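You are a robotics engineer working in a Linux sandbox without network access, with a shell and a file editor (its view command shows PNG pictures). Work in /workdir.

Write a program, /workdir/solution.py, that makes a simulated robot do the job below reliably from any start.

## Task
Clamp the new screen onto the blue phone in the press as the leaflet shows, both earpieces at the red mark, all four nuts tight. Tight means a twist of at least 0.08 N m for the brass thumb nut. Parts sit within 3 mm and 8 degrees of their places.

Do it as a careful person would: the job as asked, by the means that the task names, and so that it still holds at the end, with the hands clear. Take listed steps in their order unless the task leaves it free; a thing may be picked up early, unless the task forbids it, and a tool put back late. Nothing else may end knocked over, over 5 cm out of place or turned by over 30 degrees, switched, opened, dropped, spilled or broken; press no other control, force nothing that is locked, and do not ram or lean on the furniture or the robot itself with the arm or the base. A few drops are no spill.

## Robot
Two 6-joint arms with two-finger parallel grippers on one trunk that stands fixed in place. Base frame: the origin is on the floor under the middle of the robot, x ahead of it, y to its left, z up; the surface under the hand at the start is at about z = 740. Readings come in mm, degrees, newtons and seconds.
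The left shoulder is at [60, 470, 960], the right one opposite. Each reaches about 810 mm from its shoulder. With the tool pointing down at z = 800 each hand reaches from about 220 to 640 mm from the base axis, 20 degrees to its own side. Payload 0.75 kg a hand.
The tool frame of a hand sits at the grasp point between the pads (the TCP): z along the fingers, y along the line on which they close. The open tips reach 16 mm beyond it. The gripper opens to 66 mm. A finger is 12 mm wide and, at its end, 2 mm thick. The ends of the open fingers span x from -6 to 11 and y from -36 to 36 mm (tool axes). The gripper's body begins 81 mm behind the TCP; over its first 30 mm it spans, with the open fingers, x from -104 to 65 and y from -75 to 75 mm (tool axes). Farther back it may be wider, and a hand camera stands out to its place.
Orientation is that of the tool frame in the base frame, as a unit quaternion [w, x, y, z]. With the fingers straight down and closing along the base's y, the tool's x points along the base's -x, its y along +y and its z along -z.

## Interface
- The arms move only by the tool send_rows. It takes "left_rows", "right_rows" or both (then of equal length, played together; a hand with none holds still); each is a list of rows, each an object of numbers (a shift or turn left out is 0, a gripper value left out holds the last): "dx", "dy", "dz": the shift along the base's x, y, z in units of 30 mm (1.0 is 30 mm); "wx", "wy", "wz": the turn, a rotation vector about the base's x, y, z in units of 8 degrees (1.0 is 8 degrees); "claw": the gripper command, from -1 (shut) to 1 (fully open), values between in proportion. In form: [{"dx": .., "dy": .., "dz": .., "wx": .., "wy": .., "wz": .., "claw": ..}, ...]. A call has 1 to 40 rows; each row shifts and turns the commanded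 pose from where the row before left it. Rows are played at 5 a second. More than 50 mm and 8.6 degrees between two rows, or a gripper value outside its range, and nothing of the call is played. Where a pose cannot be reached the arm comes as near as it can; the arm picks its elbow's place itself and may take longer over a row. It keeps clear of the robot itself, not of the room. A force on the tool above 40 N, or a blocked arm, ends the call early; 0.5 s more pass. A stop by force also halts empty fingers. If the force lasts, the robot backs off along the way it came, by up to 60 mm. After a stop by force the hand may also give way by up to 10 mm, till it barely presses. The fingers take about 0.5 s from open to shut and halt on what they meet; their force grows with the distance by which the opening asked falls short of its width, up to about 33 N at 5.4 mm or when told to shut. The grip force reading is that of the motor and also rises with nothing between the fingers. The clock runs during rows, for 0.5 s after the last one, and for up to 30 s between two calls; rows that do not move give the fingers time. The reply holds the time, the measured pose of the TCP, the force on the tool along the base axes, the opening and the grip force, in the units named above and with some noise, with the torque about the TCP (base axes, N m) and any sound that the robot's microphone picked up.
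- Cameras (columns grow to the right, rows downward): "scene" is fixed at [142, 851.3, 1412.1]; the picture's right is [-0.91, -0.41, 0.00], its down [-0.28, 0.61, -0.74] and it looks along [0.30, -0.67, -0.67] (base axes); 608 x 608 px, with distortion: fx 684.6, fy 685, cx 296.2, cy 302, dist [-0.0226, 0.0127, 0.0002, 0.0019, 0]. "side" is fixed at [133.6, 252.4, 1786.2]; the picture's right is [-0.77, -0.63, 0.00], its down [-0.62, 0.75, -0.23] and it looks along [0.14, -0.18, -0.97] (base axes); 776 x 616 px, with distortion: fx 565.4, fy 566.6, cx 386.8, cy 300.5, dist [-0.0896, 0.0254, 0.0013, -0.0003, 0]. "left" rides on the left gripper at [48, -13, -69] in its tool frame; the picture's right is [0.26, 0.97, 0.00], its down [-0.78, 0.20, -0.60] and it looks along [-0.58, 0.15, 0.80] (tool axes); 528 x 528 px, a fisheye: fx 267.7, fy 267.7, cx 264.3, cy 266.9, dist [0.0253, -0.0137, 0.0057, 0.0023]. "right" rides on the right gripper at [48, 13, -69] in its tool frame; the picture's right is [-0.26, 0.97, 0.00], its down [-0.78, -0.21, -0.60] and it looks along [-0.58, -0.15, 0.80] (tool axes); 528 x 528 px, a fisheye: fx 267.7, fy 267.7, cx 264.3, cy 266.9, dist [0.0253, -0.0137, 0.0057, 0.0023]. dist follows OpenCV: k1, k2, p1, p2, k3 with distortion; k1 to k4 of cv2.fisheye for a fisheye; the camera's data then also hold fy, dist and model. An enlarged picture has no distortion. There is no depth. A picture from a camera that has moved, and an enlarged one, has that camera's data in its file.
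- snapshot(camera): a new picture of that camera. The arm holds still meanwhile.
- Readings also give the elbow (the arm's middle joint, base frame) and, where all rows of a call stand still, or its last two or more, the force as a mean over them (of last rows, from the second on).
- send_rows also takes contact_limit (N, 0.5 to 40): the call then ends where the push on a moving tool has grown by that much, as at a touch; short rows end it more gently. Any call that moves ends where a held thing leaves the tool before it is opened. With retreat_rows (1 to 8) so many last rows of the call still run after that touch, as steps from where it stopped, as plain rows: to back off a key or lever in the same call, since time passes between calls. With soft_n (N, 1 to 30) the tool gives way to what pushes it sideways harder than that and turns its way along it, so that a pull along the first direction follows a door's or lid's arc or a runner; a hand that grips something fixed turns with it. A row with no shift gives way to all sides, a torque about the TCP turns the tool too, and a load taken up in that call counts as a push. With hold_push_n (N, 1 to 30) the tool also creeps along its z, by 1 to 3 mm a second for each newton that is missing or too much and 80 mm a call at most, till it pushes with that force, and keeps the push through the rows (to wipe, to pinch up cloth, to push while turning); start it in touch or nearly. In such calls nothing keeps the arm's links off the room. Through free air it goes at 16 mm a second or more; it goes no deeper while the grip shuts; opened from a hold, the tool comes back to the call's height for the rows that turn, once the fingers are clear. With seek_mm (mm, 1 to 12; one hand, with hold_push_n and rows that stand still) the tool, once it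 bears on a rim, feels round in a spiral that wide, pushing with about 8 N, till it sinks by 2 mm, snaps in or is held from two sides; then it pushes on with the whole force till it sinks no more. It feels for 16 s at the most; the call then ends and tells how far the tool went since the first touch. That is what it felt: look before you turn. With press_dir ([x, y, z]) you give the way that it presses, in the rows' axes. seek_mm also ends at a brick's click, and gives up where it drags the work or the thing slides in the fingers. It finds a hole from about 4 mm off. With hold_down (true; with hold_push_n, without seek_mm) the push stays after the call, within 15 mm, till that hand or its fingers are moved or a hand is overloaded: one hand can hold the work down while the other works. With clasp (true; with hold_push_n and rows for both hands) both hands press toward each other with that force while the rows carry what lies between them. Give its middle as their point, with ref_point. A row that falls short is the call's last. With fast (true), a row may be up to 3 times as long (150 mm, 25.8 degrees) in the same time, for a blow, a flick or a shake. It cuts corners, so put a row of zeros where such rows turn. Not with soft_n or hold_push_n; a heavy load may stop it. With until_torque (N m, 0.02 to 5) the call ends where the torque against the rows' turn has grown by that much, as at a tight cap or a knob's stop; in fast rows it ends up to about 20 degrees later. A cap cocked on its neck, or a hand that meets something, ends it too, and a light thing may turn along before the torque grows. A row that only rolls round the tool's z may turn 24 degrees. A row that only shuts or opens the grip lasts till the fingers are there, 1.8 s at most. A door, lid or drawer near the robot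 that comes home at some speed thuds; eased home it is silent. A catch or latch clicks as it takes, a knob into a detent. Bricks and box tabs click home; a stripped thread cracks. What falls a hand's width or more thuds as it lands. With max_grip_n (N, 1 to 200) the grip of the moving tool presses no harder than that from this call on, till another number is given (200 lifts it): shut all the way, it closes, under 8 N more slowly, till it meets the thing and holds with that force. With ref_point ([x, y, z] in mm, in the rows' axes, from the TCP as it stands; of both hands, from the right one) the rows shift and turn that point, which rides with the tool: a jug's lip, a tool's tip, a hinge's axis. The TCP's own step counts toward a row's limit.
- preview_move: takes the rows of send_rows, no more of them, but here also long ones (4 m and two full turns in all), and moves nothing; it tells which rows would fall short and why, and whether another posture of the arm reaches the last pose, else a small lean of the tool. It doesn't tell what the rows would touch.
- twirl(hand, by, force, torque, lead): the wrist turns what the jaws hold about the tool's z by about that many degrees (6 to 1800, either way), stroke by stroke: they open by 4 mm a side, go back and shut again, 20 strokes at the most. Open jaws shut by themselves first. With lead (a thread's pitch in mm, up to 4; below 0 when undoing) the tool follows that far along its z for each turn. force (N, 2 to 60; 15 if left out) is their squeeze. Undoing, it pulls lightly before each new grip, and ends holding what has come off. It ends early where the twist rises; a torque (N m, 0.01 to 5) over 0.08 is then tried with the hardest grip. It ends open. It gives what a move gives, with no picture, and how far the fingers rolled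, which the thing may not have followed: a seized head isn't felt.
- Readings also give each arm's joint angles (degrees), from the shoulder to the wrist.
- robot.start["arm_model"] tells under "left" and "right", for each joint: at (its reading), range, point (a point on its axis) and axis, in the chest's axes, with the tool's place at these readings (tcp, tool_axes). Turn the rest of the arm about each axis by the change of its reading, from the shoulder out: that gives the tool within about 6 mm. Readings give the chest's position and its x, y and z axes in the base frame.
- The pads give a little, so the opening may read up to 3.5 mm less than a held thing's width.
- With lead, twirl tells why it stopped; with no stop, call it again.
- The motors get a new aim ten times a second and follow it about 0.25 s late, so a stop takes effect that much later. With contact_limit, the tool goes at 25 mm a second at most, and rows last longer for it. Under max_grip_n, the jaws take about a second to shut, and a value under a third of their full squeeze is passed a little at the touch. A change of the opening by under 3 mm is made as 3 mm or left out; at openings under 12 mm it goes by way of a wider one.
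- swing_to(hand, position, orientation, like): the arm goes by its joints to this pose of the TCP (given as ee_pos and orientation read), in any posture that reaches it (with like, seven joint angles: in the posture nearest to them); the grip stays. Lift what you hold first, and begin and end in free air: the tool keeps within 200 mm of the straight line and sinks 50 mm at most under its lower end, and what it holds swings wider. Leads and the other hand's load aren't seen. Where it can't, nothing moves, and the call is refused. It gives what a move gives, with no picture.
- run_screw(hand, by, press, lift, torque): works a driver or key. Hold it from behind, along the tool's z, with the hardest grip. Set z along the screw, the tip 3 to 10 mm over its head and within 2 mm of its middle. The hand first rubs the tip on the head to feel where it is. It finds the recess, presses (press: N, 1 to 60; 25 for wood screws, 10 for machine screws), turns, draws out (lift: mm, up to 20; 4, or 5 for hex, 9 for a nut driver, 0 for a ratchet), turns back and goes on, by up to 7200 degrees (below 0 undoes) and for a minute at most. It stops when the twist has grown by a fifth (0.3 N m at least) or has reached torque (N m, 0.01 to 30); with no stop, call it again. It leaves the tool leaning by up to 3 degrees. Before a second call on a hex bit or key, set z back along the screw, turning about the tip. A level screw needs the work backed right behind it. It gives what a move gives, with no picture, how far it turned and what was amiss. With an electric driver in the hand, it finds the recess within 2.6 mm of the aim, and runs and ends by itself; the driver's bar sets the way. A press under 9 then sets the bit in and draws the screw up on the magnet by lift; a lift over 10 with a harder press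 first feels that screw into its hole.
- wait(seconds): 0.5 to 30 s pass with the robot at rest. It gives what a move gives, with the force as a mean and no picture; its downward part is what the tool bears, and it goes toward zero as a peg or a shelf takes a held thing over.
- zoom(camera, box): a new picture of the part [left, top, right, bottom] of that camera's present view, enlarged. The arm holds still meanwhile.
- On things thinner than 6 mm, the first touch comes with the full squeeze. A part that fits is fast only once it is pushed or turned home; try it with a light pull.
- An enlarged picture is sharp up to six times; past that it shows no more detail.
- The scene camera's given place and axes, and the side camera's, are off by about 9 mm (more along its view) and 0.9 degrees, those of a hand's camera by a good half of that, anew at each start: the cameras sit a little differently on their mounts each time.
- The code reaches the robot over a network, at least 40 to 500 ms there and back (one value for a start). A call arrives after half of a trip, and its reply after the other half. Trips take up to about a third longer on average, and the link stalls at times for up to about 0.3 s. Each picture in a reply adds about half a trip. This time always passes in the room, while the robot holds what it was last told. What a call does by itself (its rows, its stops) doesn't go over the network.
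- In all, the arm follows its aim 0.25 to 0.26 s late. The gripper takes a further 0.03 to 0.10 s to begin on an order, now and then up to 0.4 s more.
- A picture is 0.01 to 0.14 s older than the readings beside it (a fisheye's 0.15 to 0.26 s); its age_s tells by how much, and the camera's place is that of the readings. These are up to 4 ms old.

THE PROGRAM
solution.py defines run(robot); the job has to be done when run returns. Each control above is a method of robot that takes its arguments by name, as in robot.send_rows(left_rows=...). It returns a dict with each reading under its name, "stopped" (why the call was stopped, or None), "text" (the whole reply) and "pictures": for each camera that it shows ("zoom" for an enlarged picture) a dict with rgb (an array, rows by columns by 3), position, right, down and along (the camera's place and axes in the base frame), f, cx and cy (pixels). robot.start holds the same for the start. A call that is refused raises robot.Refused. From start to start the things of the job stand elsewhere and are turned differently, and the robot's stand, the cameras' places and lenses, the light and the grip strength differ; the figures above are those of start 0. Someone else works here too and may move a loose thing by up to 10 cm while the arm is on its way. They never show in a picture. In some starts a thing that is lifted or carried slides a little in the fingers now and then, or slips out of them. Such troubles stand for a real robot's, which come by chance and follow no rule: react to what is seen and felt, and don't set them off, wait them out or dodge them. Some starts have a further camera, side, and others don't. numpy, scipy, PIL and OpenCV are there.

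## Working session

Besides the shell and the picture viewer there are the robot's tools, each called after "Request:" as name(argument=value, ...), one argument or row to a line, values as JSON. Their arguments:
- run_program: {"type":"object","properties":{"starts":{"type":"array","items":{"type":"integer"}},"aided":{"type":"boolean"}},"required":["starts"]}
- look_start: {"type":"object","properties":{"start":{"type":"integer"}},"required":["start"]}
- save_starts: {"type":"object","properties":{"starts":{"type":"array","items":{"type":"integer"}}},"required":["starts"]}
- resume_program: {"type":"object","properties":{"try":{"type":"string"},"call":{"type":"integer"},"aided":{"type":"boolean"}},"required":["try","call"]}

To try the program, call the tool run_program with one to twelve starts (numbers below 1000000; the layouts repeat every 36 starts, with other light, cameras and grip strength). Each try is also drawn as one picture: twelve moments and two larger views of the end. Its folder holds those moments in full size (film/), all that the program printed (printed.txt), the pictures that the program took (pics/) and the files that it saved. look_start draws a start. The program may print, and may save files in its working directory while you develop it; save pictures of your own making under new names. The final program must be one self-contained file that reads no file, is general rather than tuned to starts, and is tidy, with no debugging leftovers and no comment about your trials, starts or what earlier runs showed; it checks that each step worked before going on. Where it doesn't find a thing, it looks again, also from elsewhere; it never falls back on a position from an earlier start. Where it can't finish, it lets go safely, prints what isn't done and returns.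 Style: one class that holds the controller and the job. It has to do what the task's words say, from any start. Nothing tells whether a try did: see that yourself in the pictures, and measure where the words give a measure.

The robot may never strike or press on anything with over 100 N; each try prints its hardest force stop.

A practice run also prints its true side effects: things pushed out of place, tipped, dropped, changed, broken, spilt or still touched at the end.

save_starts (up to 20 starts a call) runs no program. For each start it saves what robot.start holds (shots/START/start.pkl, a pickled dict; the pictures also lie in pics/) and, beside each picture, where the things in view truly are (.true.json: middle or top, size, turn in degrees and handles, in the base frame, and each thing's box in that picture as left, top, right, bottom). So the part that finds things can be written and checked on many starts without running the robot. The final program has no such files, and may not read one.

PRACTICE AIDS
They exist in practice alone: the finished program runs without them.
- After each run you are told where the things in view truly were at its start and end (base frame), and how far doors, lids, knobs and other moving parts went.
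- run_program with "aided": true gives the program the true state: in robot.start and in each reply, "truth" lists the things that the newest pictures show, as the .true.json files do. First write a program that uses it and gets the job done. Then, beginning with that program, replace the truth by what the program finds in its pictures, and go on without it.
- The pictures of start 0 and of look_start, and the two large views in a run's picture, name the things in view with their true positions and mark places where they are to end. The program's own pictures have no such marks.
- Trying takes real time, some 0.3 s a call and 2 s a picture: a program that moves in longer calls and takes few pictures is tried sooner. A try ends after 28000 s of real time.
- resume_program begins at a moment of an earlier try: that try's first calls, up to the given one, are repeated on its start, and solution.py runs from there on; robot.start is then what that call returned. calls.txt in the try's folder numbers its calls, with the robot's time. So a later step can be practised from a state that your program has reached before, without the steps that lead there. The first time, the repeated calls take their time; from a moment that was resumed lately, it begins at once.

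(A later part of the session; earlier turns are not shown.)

```bash
cd /workdir && ls && ls src dev runs && cat src/a_head.py
```

```text
dev
pics
runs
shots
solution.py
src
start0
dev:
__pycache__
aid.py
build.py
core.py
fits.py
geo.py
job.py
lay.py
lib0.py
p2.py
p3.py
plot.py
shapes.py
sheet.py
viz.py

runs:
002_start0
003_start0
004_start0
005_start10
005_start12
006_start10
007_start10
008_start0
009_start10
010_start10
011_start10
012_start10
013_start10
014_start10
015_start10
016_start4
017_start4

src:
a_head.py
b_control.py
c_look.py
e_handle.py
"""Clamp a new screen onto a phone in a screen press, with two arms and their hand cameras.

Lengths are in mm and angles in degrees; poses are 4 x 4 matrices in the base frame unless
said otherwise. A part's frame lies in the middle of its underside, the press's in the middle
of its top face, with x toward the red mark.
"""
from itertools import product
from types import SimpleNamespace as Record

import cv2
import numpy as np
from scipy.optimize import least_squares
from scipy.spatial import ConvexHull
from scipy.spatial.transform import Rotation


class Trouble(Exception):
    """A step has not worked."""


# ---------------------------------------------------------------------- rigid motions

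def turn(x=0.0, y=0.0, z=0.0):
    """The pose that turns by this rotation vector."""
    pose = np.eye(4)
    pose[:3, :3] = cv2.Rodrigues(np.radians([x, y, z]))[0]
    return pose


def shift(x=0.0, y=0.0, z=0.0):
    pose = np.eye(4)
    pose[:3, 3] = x, y, z
    return pose


def inv(pose):
    back = np.eye(4)
    back[:3, :3] = pose[:3, :3].T
    back[:3, 3] = -pose[:3, :3].T @ pose[:3, 3]
    return back


def carry(pose, points):
    return np.asarray(points, float) @ pose[:3, :3].T + pose[:3, 3]


def twist(pose):
    """Shift and rotation vector of a pose."""
    return np.r_[pose[:3, 3], Rotation.from_matrix(pose[:3, :3]).as_rotvec(degrees=True)]


def untwist(vector):
    return shift(*vector[:3]) @ turn(*vector[3:])


def gap(start, end):
    """Shift and turn along the base axes that take one pose to another."""
    return np.r_[end[:3, 3] - start[:3, 3], twist(end @ inv(start))[3:]]


def unit(vector):
    return vector / np.maximum(np.linalg.norm(vector, axis=-1, keepdims=True), 1e-9)


def heading(pose):
    return np.degrees(np.arctan2(pose[1, 0], pose[0, 0]))


def tilt(pose):
    return np.degrees(np.arccos(np.clip(pose[2, 2], -1, 1)))


def level(x, y, z, yaw=0.0):
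    return shift(x, y, z) @ turn(z=yaw)


def apart(a, b):
    """Distance between two poses, seen from above."""
    return np.hypot(*(a[:2, 3] - b[:2, 3]))


def wrap(angle, period=360):
    return (angle + period / 2) % period - period / 2


# ---------------------------------------------------------------------- shapes

BRIGHT = np.array([1.0, 1, 1]) / 3
DARK = -BRIGHT
STEEL = BRIGHT.copy()
RED = np.array([1.0, -1, 0])
GREEN = np.array([-0.5, 1, -0.5])
BLUE = np.array([-1.0, 0, 1])
WARM = -BLUE
YELLOW = np.array([0.5, 0.5, -1])
SILVER = 0.6 * BRIGHT + BLUE


def rect(hx, hy, radius=0.0, at=(0, 0)):
    if not radius:
        return np.array([(hx, hy), (-hx, hy), (-hx, -hy), (hx, -hy)], float) + at
    arc = np.radians(np.linspace(0, 90, 6))
    return np.vstack([corner + radius * np.c_[np.cos(arc + k * np.pi / 2), np.sin(arc + k * np.pi / 2)]
                      for k, corner in enumerate(rect(hx - radius, hy - radius))]) + at


def box(x0, x1, y0, y1):
    return rect((x1 - x0) / 2, (y1 - y0) / 2, at=((x0 + x1) / 2, (y0 + y1) / 2))


def disc(radius, at=(0, 0), count=20):
    arc = np.arange(count) * 2 * np.pi / count
    return radius * np.c_[np.cos(arc), np.sin(arc)] + at


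def layers(*rings):
    return np.vstack([np.c_[ring, np.full(len(ring), z)] for ring, z in rings])


def prism(ring, bottom, top):
    return layers((ring, bottom), (ring, top))


def solid(points, tint=None, weight=1.0, floor=-1e9, step=2.0, opaque=True):
    """A convex body. Its tint is how it stands out in a picture; its outline counts above floor."""
    hull = ConvexHull(points)
    edges = [(*np.delete(face, k), f, g) for f, face in enumerate(hull.simplices)
             for k, g in enumerate(hull.neighbors[f]) if f < g]
    return Record(points=points, middle=points.mean(0), faces=hull.equations, edges=np.array(edges),
                  planes=np.unique(hull.equations.round(6), axis=0),
                  tint=tint, weight=weight, floor=floor, step=step, opaque=opaque)


def mark(ring, z, tint, weight=1.0, step=2.0):
    """A patch of colour or the mouth of a hole."""
    return solid(prism(ring, z, z + 0.02), tint, weight, step=step, opaque=False)


def silhouette(body, eye):
    """Points on a body's outline as seen from eye, with the directions along it and out of it."""
    front = body.faces[:, :3] @ eye + body.faces[:, 3] > 0
    edges = body.edges[front[body.edges[:, 2]] != front[body.edges[:, 3]]]
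    a, b = body.points[edges[:, 0]], body.points[edges[:, 1]]
    ends = np.cumsum(np.linalg.norm(b - a, axis=1))
    run = np.arange(body.step / 2, ends[-1] if len(ends) else 0, body.step)
    k = np.searchsorted(ends, run)
    along = unit(b - a)[k]
    points = b[k] - along * (ends[k] - run)[:, None]
    out = unit(np.cross(along, points - eye))
    out *= np.sign(((points - body.middle) * out).sum(1))[:, None]
    keep = points[:, 2] > body.floor
    return points[keep], along[keep], out[keep]


def pierced(body, eye, points, reach=1.0):
    """Which sight lines from eye to the points meet the body."""
    start = body.planes[:, :3] @ eye + body.planes[:, 3]
    rate = (points - eye) @ body.planes[:, :3].T
    share = -start / np.where(np.abs(rate) < 1e-9, 1e-9, rate)
    enter = np.where(rate < 0, share, 0).max(1)
    leave = np.where(rate >= 0, share, reach).min(1)
    return enter < np.minimum(leave, reach)


def outline(shape, pose, others=()):
    """The visible outline of a shape at a pose in the camera's frame, among other shapes."""
    eye = inv(pose)[:3, 3]
    parts = [(k, *silhouette(body, eye)) for k, body in enumerate(shape) if body.tint is not None]
    owner = np.concatenate([np.full(len(part[1]), part[0]) for part in parts])
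    points, along, out = (np.vstack([part[i] for part in parts]) for i in (1, 2, 3))
    hidden = np.zeros(len(points), bool)
    for k, body in enumerate(shape):
        if body.opaque:
            hit = pierced(body, eye, points + 0.05 * out, 0.998)
            alike = np.array([other.tint is body.tint for other in shape])[owner] & (owner != k)
            for side in (0.05, 1.0) if alike.any() else ():
                hit |= alike & pierced(body, eye, points + side * out, 9.0)
            hidden |= hit & (owner != k)
    for other, where in others:
        across = inv(where) @ pose
        for body, side in product(other, (-1.0, 1.5)):
            if body.opaque:
                hidden |= pierced(body, carry(across, eye), carry(across, points + side * out), 0.995)
    owner = owner[~hidden]
    tints = np.array([np.zeros(3) if body.tint is None else body.tint for body in shape])
    return Record(points=points[~hidden], along=along[~hidden], out=out[~hidden], owner=owner,
                  tint=tints[owner], weight=np.array([body.weight for body in shape])[owner])


# ---------------------------------------------------------------------- pictures

def project(pic, points):
    """Pixels of points in the camera's frame, for a fisheye picture or an enlarged one."""
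    x, y, z = np.moveaxis(points, -1, 0)
    if pic.get('model') == 'fisheye':
        radius = np.hypot(x, y)
        angle = np.arctan2(radius, z)
        gain = angle * np.polyval(np.r_[pic['dist'][::-1], 1], angle * angle) / np.maximum(radius, 1e-9)
    else:
        gain = 1 / np.maximum(z, 1e-3)
    return np.stack([pic['cx'] + pic['f'] * gain * x, pic['cy'] + pic.get('fy', pic['f']) * gain * y], -1) - 0.5


def in_picture(pic, pixels, margin=4):
    rows, columns = pic['rgb'].shape[:2]
    inside = ((pixels > margin) & (pixels < [columns - 1 - margin, rows - 1 - margin])).all(-1)
    if pic.get('model') == 'fisheye':
        inside &= np.hypot(pixels[..., 0] - pic['cx'], pixels[..., 1] - pic['cy']) < 1.1 * pic['f'] - margin
    return inside


def sample(image, pixels):
    pixels = np.clip(pixels, -9, 9999).astype(np.float32)
    return cv2.remap(image, pixels[..., 0], pixels[..., 1], cv2.INTER_LINEAR, borderMode=cv2.BORDER_REPLICATE)


def colour_cast(pic):
    """The tint that a camera gives the grey table."""
    colours = pic['rgb'][20:200, 100:430].reshape(-1, 3).astype(float)
    bright = colours.mean(1)
    grey = (bright > 0.8 * np.percentile(bright, 60)) & (np.ptp(colours, axis=1) < 0.22 * bright) & (bright < 235)
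    cast = np.median(colours[grey], 0) if grey.sum() > 100 else np.ones(3)
    return cast / cast.mean()


def balance(pic, cast):
    """Add the picture's image in which the table is about 1 in every colour."""
    image = cv2.GaussianBlur(pic['rgb'].astype(np.float32), (0, 0), 0.7) / np.float32(cast)
    pic['image'] = image / max(np.percentile(image[::4, ::4].mean(2), 75), 60)
    return pic


def find_edges(pic, rim, pose, span):
    """For each point of an outline, the nearest edge of the right tint within span."""
    def pixels(points):
        return project(pic, carry(pose, points))

    centre = pixels(rim.points)
    slope = np.stack([pixels(rim.points + 0.01 * axis) - centre for axis in np.eye(3)], -1) / 0.01
    tangent = unit(np.einsum('nij,nj->ni', slope, rim.along))
    normal = tangent[:, ::-1] * [1, -1]
    lever = np.einsum('ni,nij->nj', normal, slope)
    scale = (lever * rim.out).sum(1)
    normal, lever, scale = normal * np.sign(scale)[:, None], lever * np.sign(scale)[:, None], np.abs(scale)
    reach = np.clip(span * scale, 2.0, 45.0)[:, None]
    run = np.arange(-np.ceil(reach.max()) - 2, np.ceil(reach.max()) + 2.1, 0.5)
    line = centre[:, None] + normal[:, None] * run[:, None]
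    profile = sum(np.einsum('nsc,nc->ns', sample(pic['image'], line + side * tangent[:, None]), rim.tint)
                  for side in (-1, 0, 1)) / 3
    fall = np.zeros_like(profile)
    fall[:, 2:-2] = profile[:, :-4] - profile[:, 4:]
    peak = (fall >= np.roll(fall, 1, 1)) & (fall > np.roll(fall, -1, 1)) & in_picture(pic, line)
    merit = fall * peak * (1 - 0.7 * (run / reach) ** 2) * (np.abs(run) <= reach)
    n, k = np.arange(len(merit)), np.clip(merit.argmax(1), 3, len(run) - 4)
    before, top, after = fall[n, k - 1], fall[n, k], fall[n, k + 1]
    miss = run[k] + 0.25 * np.clip((before - after) / np.minimum(before - 2 * top + after, -1e-6), -1, 1)
    seen = in_picture(pic, centre)
    strength = np.clip((merit[n, k] - 0.02) / 0.08, 0, 1) * seen
    return miss, np.c_[lever, np.radians(np.cross(rim.points, lever))], scale, strength, seen


def fit(pics, shape, guess, spread, others=(), spans=(3, 2, 1.2, 0.8, 0.6)):
    """Fit a shape's outline to pictures from one place; poses are in the camera's frame.

    spread is how far the guess may be off, along and about the shape's axes.
    """
    prior = np.diag(1 / np.square(spread, dtype=float))
    pose = guess
    for span in spans:
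        rim = outline(shape, pose, others)
        if len(rim.points) < 8:
            return Record(pose=guess, info=prior, hits=0.0, share=0.0)
        miss, rows, scale, strength, seen = map(
            np.concatenate, zip(*(find_edges(pic, rim, pose, span) for pic in pics)))
        base = strength * np.tile(rim.weight, len(pics)) / (0.25 + (0.25 * scale) ** 2)
        away, step = twist(inv(guess) @ pose), np.zeros(6)
        for width in (1.0, 0.7, 0.5, 0.35, 0.35):
            weight = base / (1 + ((miss - rows @ step) / np.maximum(width * span * scale, 0.5)) ** 2) ** 2
            info = (rows.T * weight) @ rows + prior
            step = np.linalg.solve(info, (rows.T * weight) @ miss - prior @ away)
        pose = pose @ untwist(step)
    hits = (strength * (np.abs(miss - rows @ step) < np.maximum(0.9, 0.5 * scale))).sum()
    return Record(pose=pose, info=info, hits=hits / len(pics), share=hits / max(seen.sum(), 1))


# ---------------------------------------------------------------------- the robot

SIDE = {'left': -1, 'right': 1}
SHOULDER = {'left': np.array([60, 470, 960.0]), 'right': np.array([60, -470, 960.0])}
MOUNT = {'left': shift(47.8, -12.7, -69.05) @ turn(-31.12, -23.97, 72.44),
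         'right': shift(47.8, 12.7, -69.05) @ turn(-25.67, -33.37, 100.83)}
UPPER_ARM, FOREARM, HAND = np.array([59.55, 0, 300]), 300.0, 199.8
LOWEST = np.array([-120, -60, 27, -120, 12, -171.0])
HIGHEST = np.array([120, 67, 170, 120, 122, 171.0])
FRICTION = np.array([0.24, 0.7, 0.4, 0.22, 0.2, 0.25])
JOINT_SETS = sorted(map(np.array, list(product((False, True), repeat=6))[1:]), key=lambda free: free @ [5, 4, 6, 1, 1, 1])
DOWN = turn(y=180)
SIGHT = unit(np.array([-0.1, 0, 1]))
TIP = 16.0
TIPS = shift(3.25, 0, TIP)
WIDEST = 66.0


def chain(side, joints):
    """The tool's pose at these joint angles, and its rates of shift and turn for each joint."""
    sign, shoulder = SIDE[side], SHOULDER[side]
    waist = turn(z=sign * joints[0])[:3, :3]
    upper = waist @ turn(y=joints[1])[:3, :3]
    fore = upper @ turn(y=joints[2])[:3, :3]
    rolled = fore @ turn(z=sign * joints[3])[:3, :3]
    pose = np.eye(4)
    pose[:3, :3] = rolled @ (turn(y=joints[4]) @ turn(z=sign * joints[5]))[:3, :3]
    elbow = shoulder + upper @ UPPER_ARM
    wrist = elbow + FOREARM * fore[:, 2]
    pose[:3, 3] = wrist + HAND * pose[:3, 2]
    axes = np.array([sign * waist[:, 2], waist[:, 1], waist[:, 1], sign * fore[:, 2], rolled[:, 1],
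                     sign * pose[:3, 2]])
    levers = pose[:3, 3] - [shoulder, shoulder, elbow, wrist, wrist, wrist]
    return pose, np.vstack([np.radians(np.cross(axes, levers)).T, axes.T])


def joints_for(side, pose):
    """Joint angles for a pose of the tool; an elbow angle of 0 says that it is out of reach."""
    wrist = pose[:3, 3] - HAND * pose[:3, 2] - SHOULDER[side]
    upper, span = np.linalg.norm(UPPER_ARM), np.linalg.norm(wrist)
    if span > upper + FOREARM - 0.01:
        return np.zeros(6)
    crank = np.arctan2(UPPER_ARM[0], UPPER_ARM[2])
    waist, shoulder, elbow = np.degrees([
        np.arctan2(wrist[1], wrist[0]),
        np.arccos(wrist[2] / span) - np.arccos((upper ** 2 + span ** 2 - FOREARM ** 2) / (2 * upper * span)) - crank,
        np.pi - np.arccos((upper ** 2 + FOREARM ** 2 - span ** 2) / (2 * upper * FOREARM)) + crank])
    rest = inv(turn(z=waist) @ turn(y=shoulder + elbow)) @ pose
    swivel, pitch, roll = np.degrees([np.arctan2(rest[1, 2], rest[0, 2]), np.arccos(np.clip(rest[2, 2], -1, 1)),
                                      np.arctan2(rest[2, 1], -rest[2, 0])])
    return np.array([SIDE[side] * waist, shoulder, elbow, SIDE[side] * swivel, pitch, SIDE[side] * roll])


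def pointing(direction, yaw=0.0):
    """The tool's orientation when it leans from straight down, turned by yaw, to this direction."""
    axis = np.cross([0, 0, -1], unit(direction))
    return turn(*unit(axis) * np.degrees(np.arccos(-unit(direction)[2]))) @ turn(z=yaw) @ DOWN


def grip_at(x, y, z, yaw=0.0, lean=0.0):
    """The tool's pose that has the point between its fingertips at x, y, z."""
    return level(x, y, z, yaw) @ turn(y=lean) @ DOWN @ inv(TIPS)


def finger_layers(opening, sign):
    """The lower and the upper part of a finger, as their cross sections in the tool's frame."""
    rings = [(box(x0, x1, inner + opening / 2, outer + opening / 2) * [1, sign], z) for x0, x1, inner, outer, z in
             ((-2, 8.5, 0, 2, TIP), (-22.5, 18, 3, 25, -36), (-29, 31, 4, 28, -48), (-31, 31, 5, 29, -64))]
    return rings[:2], rings[1:]


def finger_shape(opening):
    return [solid(layers(*rings)) for sign in (-1, 1) for rings in finger_layers(opening, sign)]


def hand_points(opening):
    """Points all over the lower side of the fingers, the gripper's body and the camera."""
    points = []
    for sign in (-1, 1):
        lower, upper = finger_layers(opening, sign)
        for (a, za), (b, zb) in zip(lower + upper[1:], lower[1:] + upper[1:]):
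            for share in np.linspace(0, 1, int((za - zb) / 3) + 2):
                ring, part = a + share * (b - a), np.linspace(0, 1, 10, endpoint=False)[:, None, None]
                ring = (ring + part * (np.roll(ring, 1, 0) - ring)).reshape(-1, 2)
                points.append(layers((ring, za + share * (zb - za))))
    for x0, x1, width, z in ((-37, 37, 76, -73), (37, 68, 25, -66), (-104, -37, 28, -90)):
        points.append(layers((np.array(list(product(np.linspace(x0, x1, 12), np.linspace(-width, width, 21)))), z)))
    return np.vstack(points)


# ---------------------------------------------------------------------- the job's things

TABLE = 740.0
PRESS_TOP = TABLE + 13.7
RAIL_TOP = TABLE + 12.5
CORNERS = [(1, -1), (1, 1), (-1, -1), (-1, 1)]
PEG, PEG_TOP = np.array([70, 37.5]), 13.5
POST, POST_TOP = np.array([30, 44.0]), 51.6
FLAT = rect(61.5, 29, 8.3)


def flat(thickness, tint, *marks):
    return [solid(prism(FLAT, 0, thickness), tint, floor=thickness - 0.5), *marks]


def kind(name, shape, height, width, symmetry, rest=TABLE):
    """A sort of thing: width is what the jaws span, symmetry the turn that leaves it the same."""
    return Record(name=name, shape=shape, height=height, width=width, symmetry=symmetry, rest=rest)


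PRESS = kind('press', [
    solid(layers((rect(87, 67, 4), 0), (rect(88, 68, 5), -1), (rect(88, 68, 5), -12)), DARK, floor=-2, step=3),
    mark(rect(6, 12, 2, (78, 0)), 0.2, RED),
    *(solid(layers((rect(3, 3, at=PEG * c), PEG_TOP), (rect(4, 4, at=PEG * c), PEG_TOP - 1)), STEEL, 0.5, step=1)
      for c in CORNERS),
    *(solid(layers((disc(2, POST * c), POST_TOP), (disc(3, POST * c), POST_TOP - 1), (disc(3, POST * c), 0)),
            STEEL, 0.5, floor=32, step=1) for c in CORNERS)], 0, 0, 360, PRESS_TOP)
STOP = kind('corner stop', [
    *(solid(prism(ring, 0, 24), WARM, floor=5, step=1) for ring in (rect(7.9, 7.9), box(0, 21.9, -0.9, 7.9), box(-0.9, 7.9, 0, 21.9))),
    mark(rect(4.35, 4.35), 24, BLUE, 0.5, step=1)], 24, 30, 360)
BAR = kind('clamp bar', [
    solid(prism(rect(56, 10, 3), 0, 10), RED, floor=3),
    *(mark(disc(3.75, (end, 0)), 10, -RED, step=1) for end in (-44, 44))], 10, 20, 180)
NUT = kind('thumb nut', [
    solid(prism(disc(11.7, count=36), 0, 14), YELLOW, floor=4, step=1),
    mark(disc(3.3), 14, DARK, step=0.7)], 14, 23.5, 0)
GREEN_PAD = kind('green pad', flat(3, GREEN), 3, 58, 180, RAIL_TOP)
PHONE = kind('phone', flat(8, BLUE, mark(box(8, 18, -21, 21), 7.6, RED, 0.2)), 8, 58, 360, RAIL_TOP)
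BEZEL = kind('bezel', flat(2, BRIGHT, mark(rect(52, 24, 2), 2, DARK, 0.3)), 2, 58, 180, RAIL_TOP)
SCREEN = kind('screen', flat(3, BRIGHT, mark(box(-50.7, 43, -26, 26), 3, DARK, 0.5),
                             mark(rect(1.7, 9, 1.5, (54, 0)), 3, DARK, 0.5, step=1)), 3, 58, 360, RAIL_TOP)
YELLOW_PAD = kind('yellow pad', flat(6, YELLOW), 6, 58, 180, RAIL_TOP)
PLATE = kind('pressure plate', [solid(layers((rect(60.8, 28.3, 7.6), 10), (FLAT, 9.3), (FLAT, 0)), SILVER, floor=9)],
             10, 58, 180, RAIL_TOP)
FLATS = [GREEN_PAD, PHONE, BEZEL, SCREEN, YELLOW_PAD, PLATE]
```

```bash
cd /workdir && cat src/b_control.py src/c_look.py
```

```text
class ScreenJob:
    """Controls the two arms and does the job."""

    def __init__(self, robot):
        self.robot = robot
        self.now = robot.start
        self.hands = [Record(side=side, aim=None, slack=np.zeros(6), offsets=np.zeros(6), mount=MOUNT[side],
                             lens=None, cast=None, held=None, hold=None) for side in SIDE]
        self.things = []
        self.press = None
        self.stands = []
        self.sightings = []

    # ------------------------------------------------------------------ moving

    def joints(self, hand):
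        """The true joint angles, from the readings of the joints and of the tool."""
        coarse = np.array(self.now[hand.side + '_joint angles'])[[0, 1, 3, 4, 5, 6]]
        read = shift(*self.now[hand.side + '_ee_pos'])
        read[:3, :3] = Rotation.from_quat(np.roll(self.now[hand.side + '_orientation'], -1)).as_matrix()
        pose, rates = chain(hand.side, coarse)
        finer = np.linalg.lstsq(np.vstack([rates, 1.2 * np.eye(6)]), np.r_[gap(pose, read), np.zeros(6)], rcond=None)
        return coarse + finer[0] + hand.offsets

    def tool(self, hand):
        return chain(hand.side, self.joints(hand))[0]

    def opening(self, hand):
        return self.now[hand.side + '_width']

    def reaches(self, hand, pose, spare=0.0):
        joints = joints_for(hand.side, pose) - hand.offsets
        return bool((joints > LOWEST + spare).all() and (joints < HIGHEST - spare / 4).all())

    @staticmethod
    def sag(joints):
        """How far the aims of shoulder and elbow must lie from the joints to carry the arm."""
        upper, fore = np.sin(np.radians([joints[1] + 11, joints[1] + joints[2]]))
        return np.array([0, -0.62 * (upper + fore), -0.55 * fore, 0, 0, 0])

    def sync(self, hand):
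        """Give the arm a known aim where it stands, in free air."""
        joints = self.joints(hand) - hand.offsets
        hand.aim, hand.slack = joints + self.sag(joints), np.zeros(6)
        pose = chain(hand.side, hand.aim)[0]
        self.now = self.robot.swing_to(
            hand=hand.side, position=pose[:3, 3].tolist(), like=np.insert(hand.aim, 2, 0).tolist(),
            orientation=np.roll(Rotation.from_matrix(pose[:3, :3]).as_quat(), 1).tolist())

    def play(self, hand, rows, **options):
        for first in range(0, len(rows), 40):
            self.now = self.robot.send_rows(**{hand.side + '_rows': rows[first:first + 40]}, **options)
            if self.now['stopped']:
                hand.aim = self.joints(hand) - hand.offsets
                raise Trouble(f"the {hand.side} arm was stopped: {self.now['stopped']}")

    def rows_to(self, hand, aim, speed):
        """Rows that take the wrist straight to a new aim."""
        start, end = chain(hand.side, hand.aim)[0], chain(hand.side, aim)[0]
        swing = np.degrees(np.arccos(min(1, start[:3, 2] @ end[:3, 2])))
        count = 1 + int(max(np.linalg.norm(end[:3, 3] - start[:3, 3]) / speed, swing / 8))
        while True:
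            poses = [start]
            for share in np.arange(1, count) / count:
                axis = unit(start[:3, 2] + share * (end[:3, 2] - start[:3, 2]))
                wrist = (1 - share) * carry(start, [0, 0, -HAND]) + share * carry(end, [0, 0, -HAND])
                joints = joints_for(hand.side, shift(*wrist + HAND * axis) @ pointing(axis))
                joints[5] = hand.aim[5] + share * (aim[5] - hand.aim[5])
                poses.append(chain(hand.side, joints)[0])
            steps = np.array([gap(a, b) for a, b in zip(poses, poses[1:] + [end])])
            excess = max(np.linalg.norm(steps[:, :3], axis=1).max() / 48, np.linalg.norm(steps[:, 3:], axis=1).max() / 8.4)
            if excess <= 1:
                break
            count = max(count + 1, int(count * excess))
        hand.aim = aim
        return [dict(zip(('dx', 'dy', 'dz', 'wx', 'wy', 'wz'), (step / [30, 30, 30, 8, 8, 8]).tolist()))
                for step in steps]

    def drive(self, hand, waypoints, speed, free=True, still=0, urge=0.0):
        """Move through joint angles, aiming beyond them by what sag and friction take away.

        A joint that is not free keeps its aim, so that friction holds it where it is.
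        """
        rows, last = [], self.joints(hand)
        for joints in waypoints:
            friction = (FRICTION + urge) * np.clip((joints - last) / 0.03, -1, 1)
            for stage in (joints,) if rows else (last, joints):
                aim = stage - hand.offsets + self.sag(stage) + friction + hand.slack
                rows += self.rows_to(hand, np.where(free, aim, hand.aim), speed)
            last = joints
        self.play(hand, rows + [{}] * still)

    def go(self, hand, *poses, speed=25, still=0, touching=False):
        """Move through poses; from a move in free air, learn how far each joint falls short."""
        if not all(self.reaches(hand, pose, -4) for pose in poses):
            raise Trouble(f'the {hand.side} arm does not reach')
        waypoints = [self.joints(hand)] + [joints_for(hand.side, pose) for pose in poses]
        self.drive(hand, waypoints[1:], speed, still=still)
        if not touching:
            moved = np.abs(waypoints[-1] - waypoints[-2]) > 0.8
            hand.slack += 0.3 * moved * np.clip(waypoints[-1] - self.joints(hand), -0.7, 0.7)

    def rates(self, hand, point):
        """How fast each joint shifts and turns the frame point on the tool."""
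        pose, rates = chain(hand.side, self.joints(hand))
        rates[:3] += np.radians(np.cross(rates[3:].T, pose[:3, :3] @ point[:3, 3])).T
        return rates

    def settle(self, hand, goal, point, across=1.0, up=1.5, yaw=0.8, lean=1.2, tries=12):
        """Bring the frame point on the tool within these limits of goal, by as few joints as will do."""
        limits, urge = np.array([across, across, up, lean, lean, yaw]), np.zeros(6)
        for _ in range(tries):
            joints, rates = self.joints(hand), self.rates(hand, point) / limits[:, None]
            miss = gap(self.tool(hand) @ point, goal) / limits
            if np.abs(miss).max() < 1:
                return
            for free in JOINT_SETS:
                step = np.zeros(6)
                step[free] = np.linalg.lstsq(rates[:, free], miss, rcond=None)[0]
                if np.abs(miss - rates @ step).max() < 0.7:
                    break
            self.drive(hand, [joints + step], 10, free, urge=urge)
            stuck = (self.joints(hand) - joints) * np.sign(step) < 0.4 * np.abs(step)
            urge = np.where(free, (urge + 0.1) * stuck, urge)

    def ease(self, hand, point, *steps, speed=3):
        """Shift the aim of the frame point on the tool step by step, with shoulder and wrist alone.

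        The arm is soft, so that what a step cannot go becomes a light push.
        """
        rates, rows = self.rates(hand, point), []
        for step in steps:
            change = np.zeros(6)
            change[[1, 3, 4, 5]] = np.linalg.solve(rates[np.ix_([0, 1, 2, 5], [1, 3, 4, 5])], np.r_[step, 0])
            rows += self.rows_to(hand, hand.aim + change, speed)
        self.play(hand, rows)

    def lower(self, hand, point, depth):
        """Go straight down from rest, with shoulder and wrist alone."""
        step = np.zeros(6)
        step[[1, 3, 4]] = np.linalg.solve(self.rates(hand, point)[:3, [1, 3, 4]], [0, 0, -depth])
        self.drive(hand, [self.joints(hand) + step], 3, np.abs(step) > 0.15)

    def travel(self, hand, pose, still=0):
        """Go up, across above everything on the table, and down to a pose."""
        def raised(low):
            return shift(z=max(0, height - low[2, 3])) @ low

        here = self.tool(hand)
        height = PRESS_TOP + POST_TOP + TIP + 22
        if hand.held:
            height += 15 + 60 * np.sin(np.radians(max(tilt(here @ DOWN), tilt(pose @ DOWN))))
        route = [self.within_reach(hand, raised(here)), self.within_reach(hand, raised(pose)), pose]
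        self.go(hand, *route, speed=25 if hand.held else 40, still=still)

    def within_reach(self, hand, pose):
        """The pose, leaned away from the shoulder about the TCP as far as the arm needs."""
        out = unit((pose[:3, 3] - SHOULDER[hand.side]) * [1, 1, 0])
        for lean in range(0, 61, 2):
            leaned = pose.copy()
            leaned[:3, :3] = turn(*lean * np.cross(out, [0, 0, 1]))[:3, :3] @ pose[:3, :3]
            if self.reaches(hand, leaned):
                return leaned
        return pose

    def park(self, hand):
        self.travel(hand, shift(300, -360 * SIDE[hand.side], 960) @ DOWN)

    def set_jaws(self, hand, opening):
        self.play(hand, [{'claw': min(1.0, 2 * opening / WIDEST - 1)}] * 2)

    def shut_jaws(self, hand, force):
        self.play(hand, [{'claw': -1.0}] * 3, max_grip_n=force)

    # ------------------------------------------------------------------ looking

    def camera(self, hand):
        return self.tool(hand) @ hand.mount

    def look(self, hand):
        pic = self.robot.snapshot(camera=hand.side)['pictures'][hand.side]
        if hand.cast is None:
            hand.lens, hand.cast = pic, colour_cast(pic)
        return balance(pic, hand.cast)

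    def close_up(self, hand, points, margin=10):
        """An enlarged picture of the region round these points."""
        pixels = project(hand.lens, carry(inv(self.camera(hand)), points))
        size = hand.lens['rgb'].shape[0]
        low, high = np.clip(pixels.min(0), 0, size), np.clip(pixels.max(0), 0, size)
        half = np.clip((high - low).max() / 2 + margin, 45, 190)
        middle = np.clip((low + high) / 2, half, size - half)
        frame = [int(v) for v in (*(middle - half), *(middle + half))]
        return balance(self.robot.zoom(camera=hand.side, box=frame)['pictures']['zoom'], hand.cast)

    def measure(self, hand, pics, shape, guess, spread, others=(), **options):
        """Fit a shape near a pose in the base frame; place is where it is found."""
        camera = self.camera(hand)
        others = [(finger_shape(self.opening(hand)), inv(hand.mount)),
                  *((other.kind.shape, inv(camera) @ other.pose) for other in others)]
        seen = fit(pics, shape, inv(camera) @ guess, spread, others, **options)
        seen.place = camera @ seen.pose
        return seen

    def viewpoints(self, hand, point, distances, leans):
        """Poses of the tool, clear of all on the table, from which its camera has a free sight of a point."""
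        for distance, lean, yaw in product(distances, leans, range(-180, 180, 30)):
            for toward in np.radians(np.arange(0, 360, 45) if lean else [0]):
                direction = np.cos(toward), np.sin(toward), -1 / np.tan(np.radians(max(lean, 1e-6)))
                pose = shift(*point) @ pointing(np.array(direction), yaw) @ shift(*-MOUNT[hand.side][:3, 3] - distance * SIGHT)
                if pose[2, 3] > PRESS_TOP + 90 and 200 < pose[0, 3] < point[0] + 10 and self.reaches(hand, pose, 8):
                    yield pose

    # ------------------------------------------------------------------ calibrating

    def sight_press(self, hand, error=3.0):
        """Measure the press, which may be off by error, and keep the sighting for the calibration."""
        pic, others = self.look(hand), [thing for thing in self.things if apart(thing.pose, self.press.pose) < 100]
        spans = [span for span in (15, 12, 9, 6, 4, 3, 2, 1.2, 0.8, 0.6) if span <= error]
        best = None
        for x, y in sorted(product((0, -error, error), repeat=2), key=np.linalg.norm):
            seen = self.measure(hand, [pic], PRESS.shape, self.press.pose @ shift(x, y),
                                np.array([3, 3, 3, 1, 1, 1]) * error / 3, others, spans=spans)
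            if best is None or seen.hits > best.hits:
                best = seen
            if best.share > 0.75:
                break
        if best.share < 0.55 or best.hits < 60:
            return False
        blur = np.linalg.inv(best.info) + np.diag(np.square([0.2, 0.2, 0.25, 0.15, 0.15, 0.08]))
        self.sightings.append(Record(hand=hand, joints=self.joints(hand) - hand.offsets, pose=best.pose,
                                     weight=np.linalg.cholesky(np.linalg.inv(blur)).T, stand=len(self.stands) - 1))
        self.calibrate()
        return True

    def calibrate(self):
        """Fit the joints' offsets, the cameras' mounts and each stand of the press to all sightings."""
        def misses(values):
            arms, stands = values[:24].reshape(2, 12), values[24:].reshape(-1, 3)
            rows = [(arms / [1.5, 1, 1, 3, 3, 3, 4, 4, 10, 0.5, 0.5, 0.5]).ravel() / 1.5, (values[24:] - start[24:]) / 50]
            for seen in self.sightings:
                side, arm, (x, y, yaw) = seen.hand.side, arms[self.hands.index(seen.hand)], stands[seen.stand]
                camera = chain(side, seen.joints + arm[:6])[0] @ MOUNT[side] @ untwist(arm[6:])
                rows.append(seen.weight @ twist(inv(camera @ seen.pose) @ level(x, y, PRESS_TOP, yaw)))
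            return np.concatenate(rows)

        start = np.concatenate([np.r_[hand.offsets, twist(inv(MOUNT[hand.side]) @ hand.mount)] for hand in self.hands]
                               + [(*stand[:2, 3], heading(stand)) for stand in self.stands])
        values = least_squares(misses, start, loss='soft_l1', f_scale=2, max_nfev=12, ftol=1e-4).x
        for hand, arm in zip(self.hands, values[:24].reshape(2, 12)):
            hand.offsets, hand.mount = arm[:6], MOUNT[hand.side] @ untwist(arm[6:])
        self.stands = [level(x, y, PRESS_TOP, yaw) for x, y, yaw in values[24:].reshape(-1, 3)]
        self.press.pose = self.stands[-1]

    def study_press(self, hand, count):
        """Sight the press from postures that are as unlike the earlier ones as can be."""
        views = list(self.viewpoints(hand, self.press.pose[:3, 3], (200, 260), (0, 14, 28)))
        postures = np.array([joints_for(hand.side, pose) for pose in views]) * [1, 1, 0.5, 1.5, 1, 0.5]
        tried = [seen.joints * [1, 1, 0.5, 1.5, 1, 0.5] for seen in self.sightings if seen.hand is hand]
        for _ in range(2 * count):
            k = np.linalg.norm(postures[:, None] - tried, axis=2).min(1).argmax()
            tried.append(postures[k])
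            self.travel(hand, views[k], still=2)
            count -= self.sight_press(hand, 15 if sum(seen.hand is hand for seen in self.sightings) < 4 else 6)
            if not count:
                return
        raise Trouble(f'the {hand.side} camera does not see the press well enough')
```

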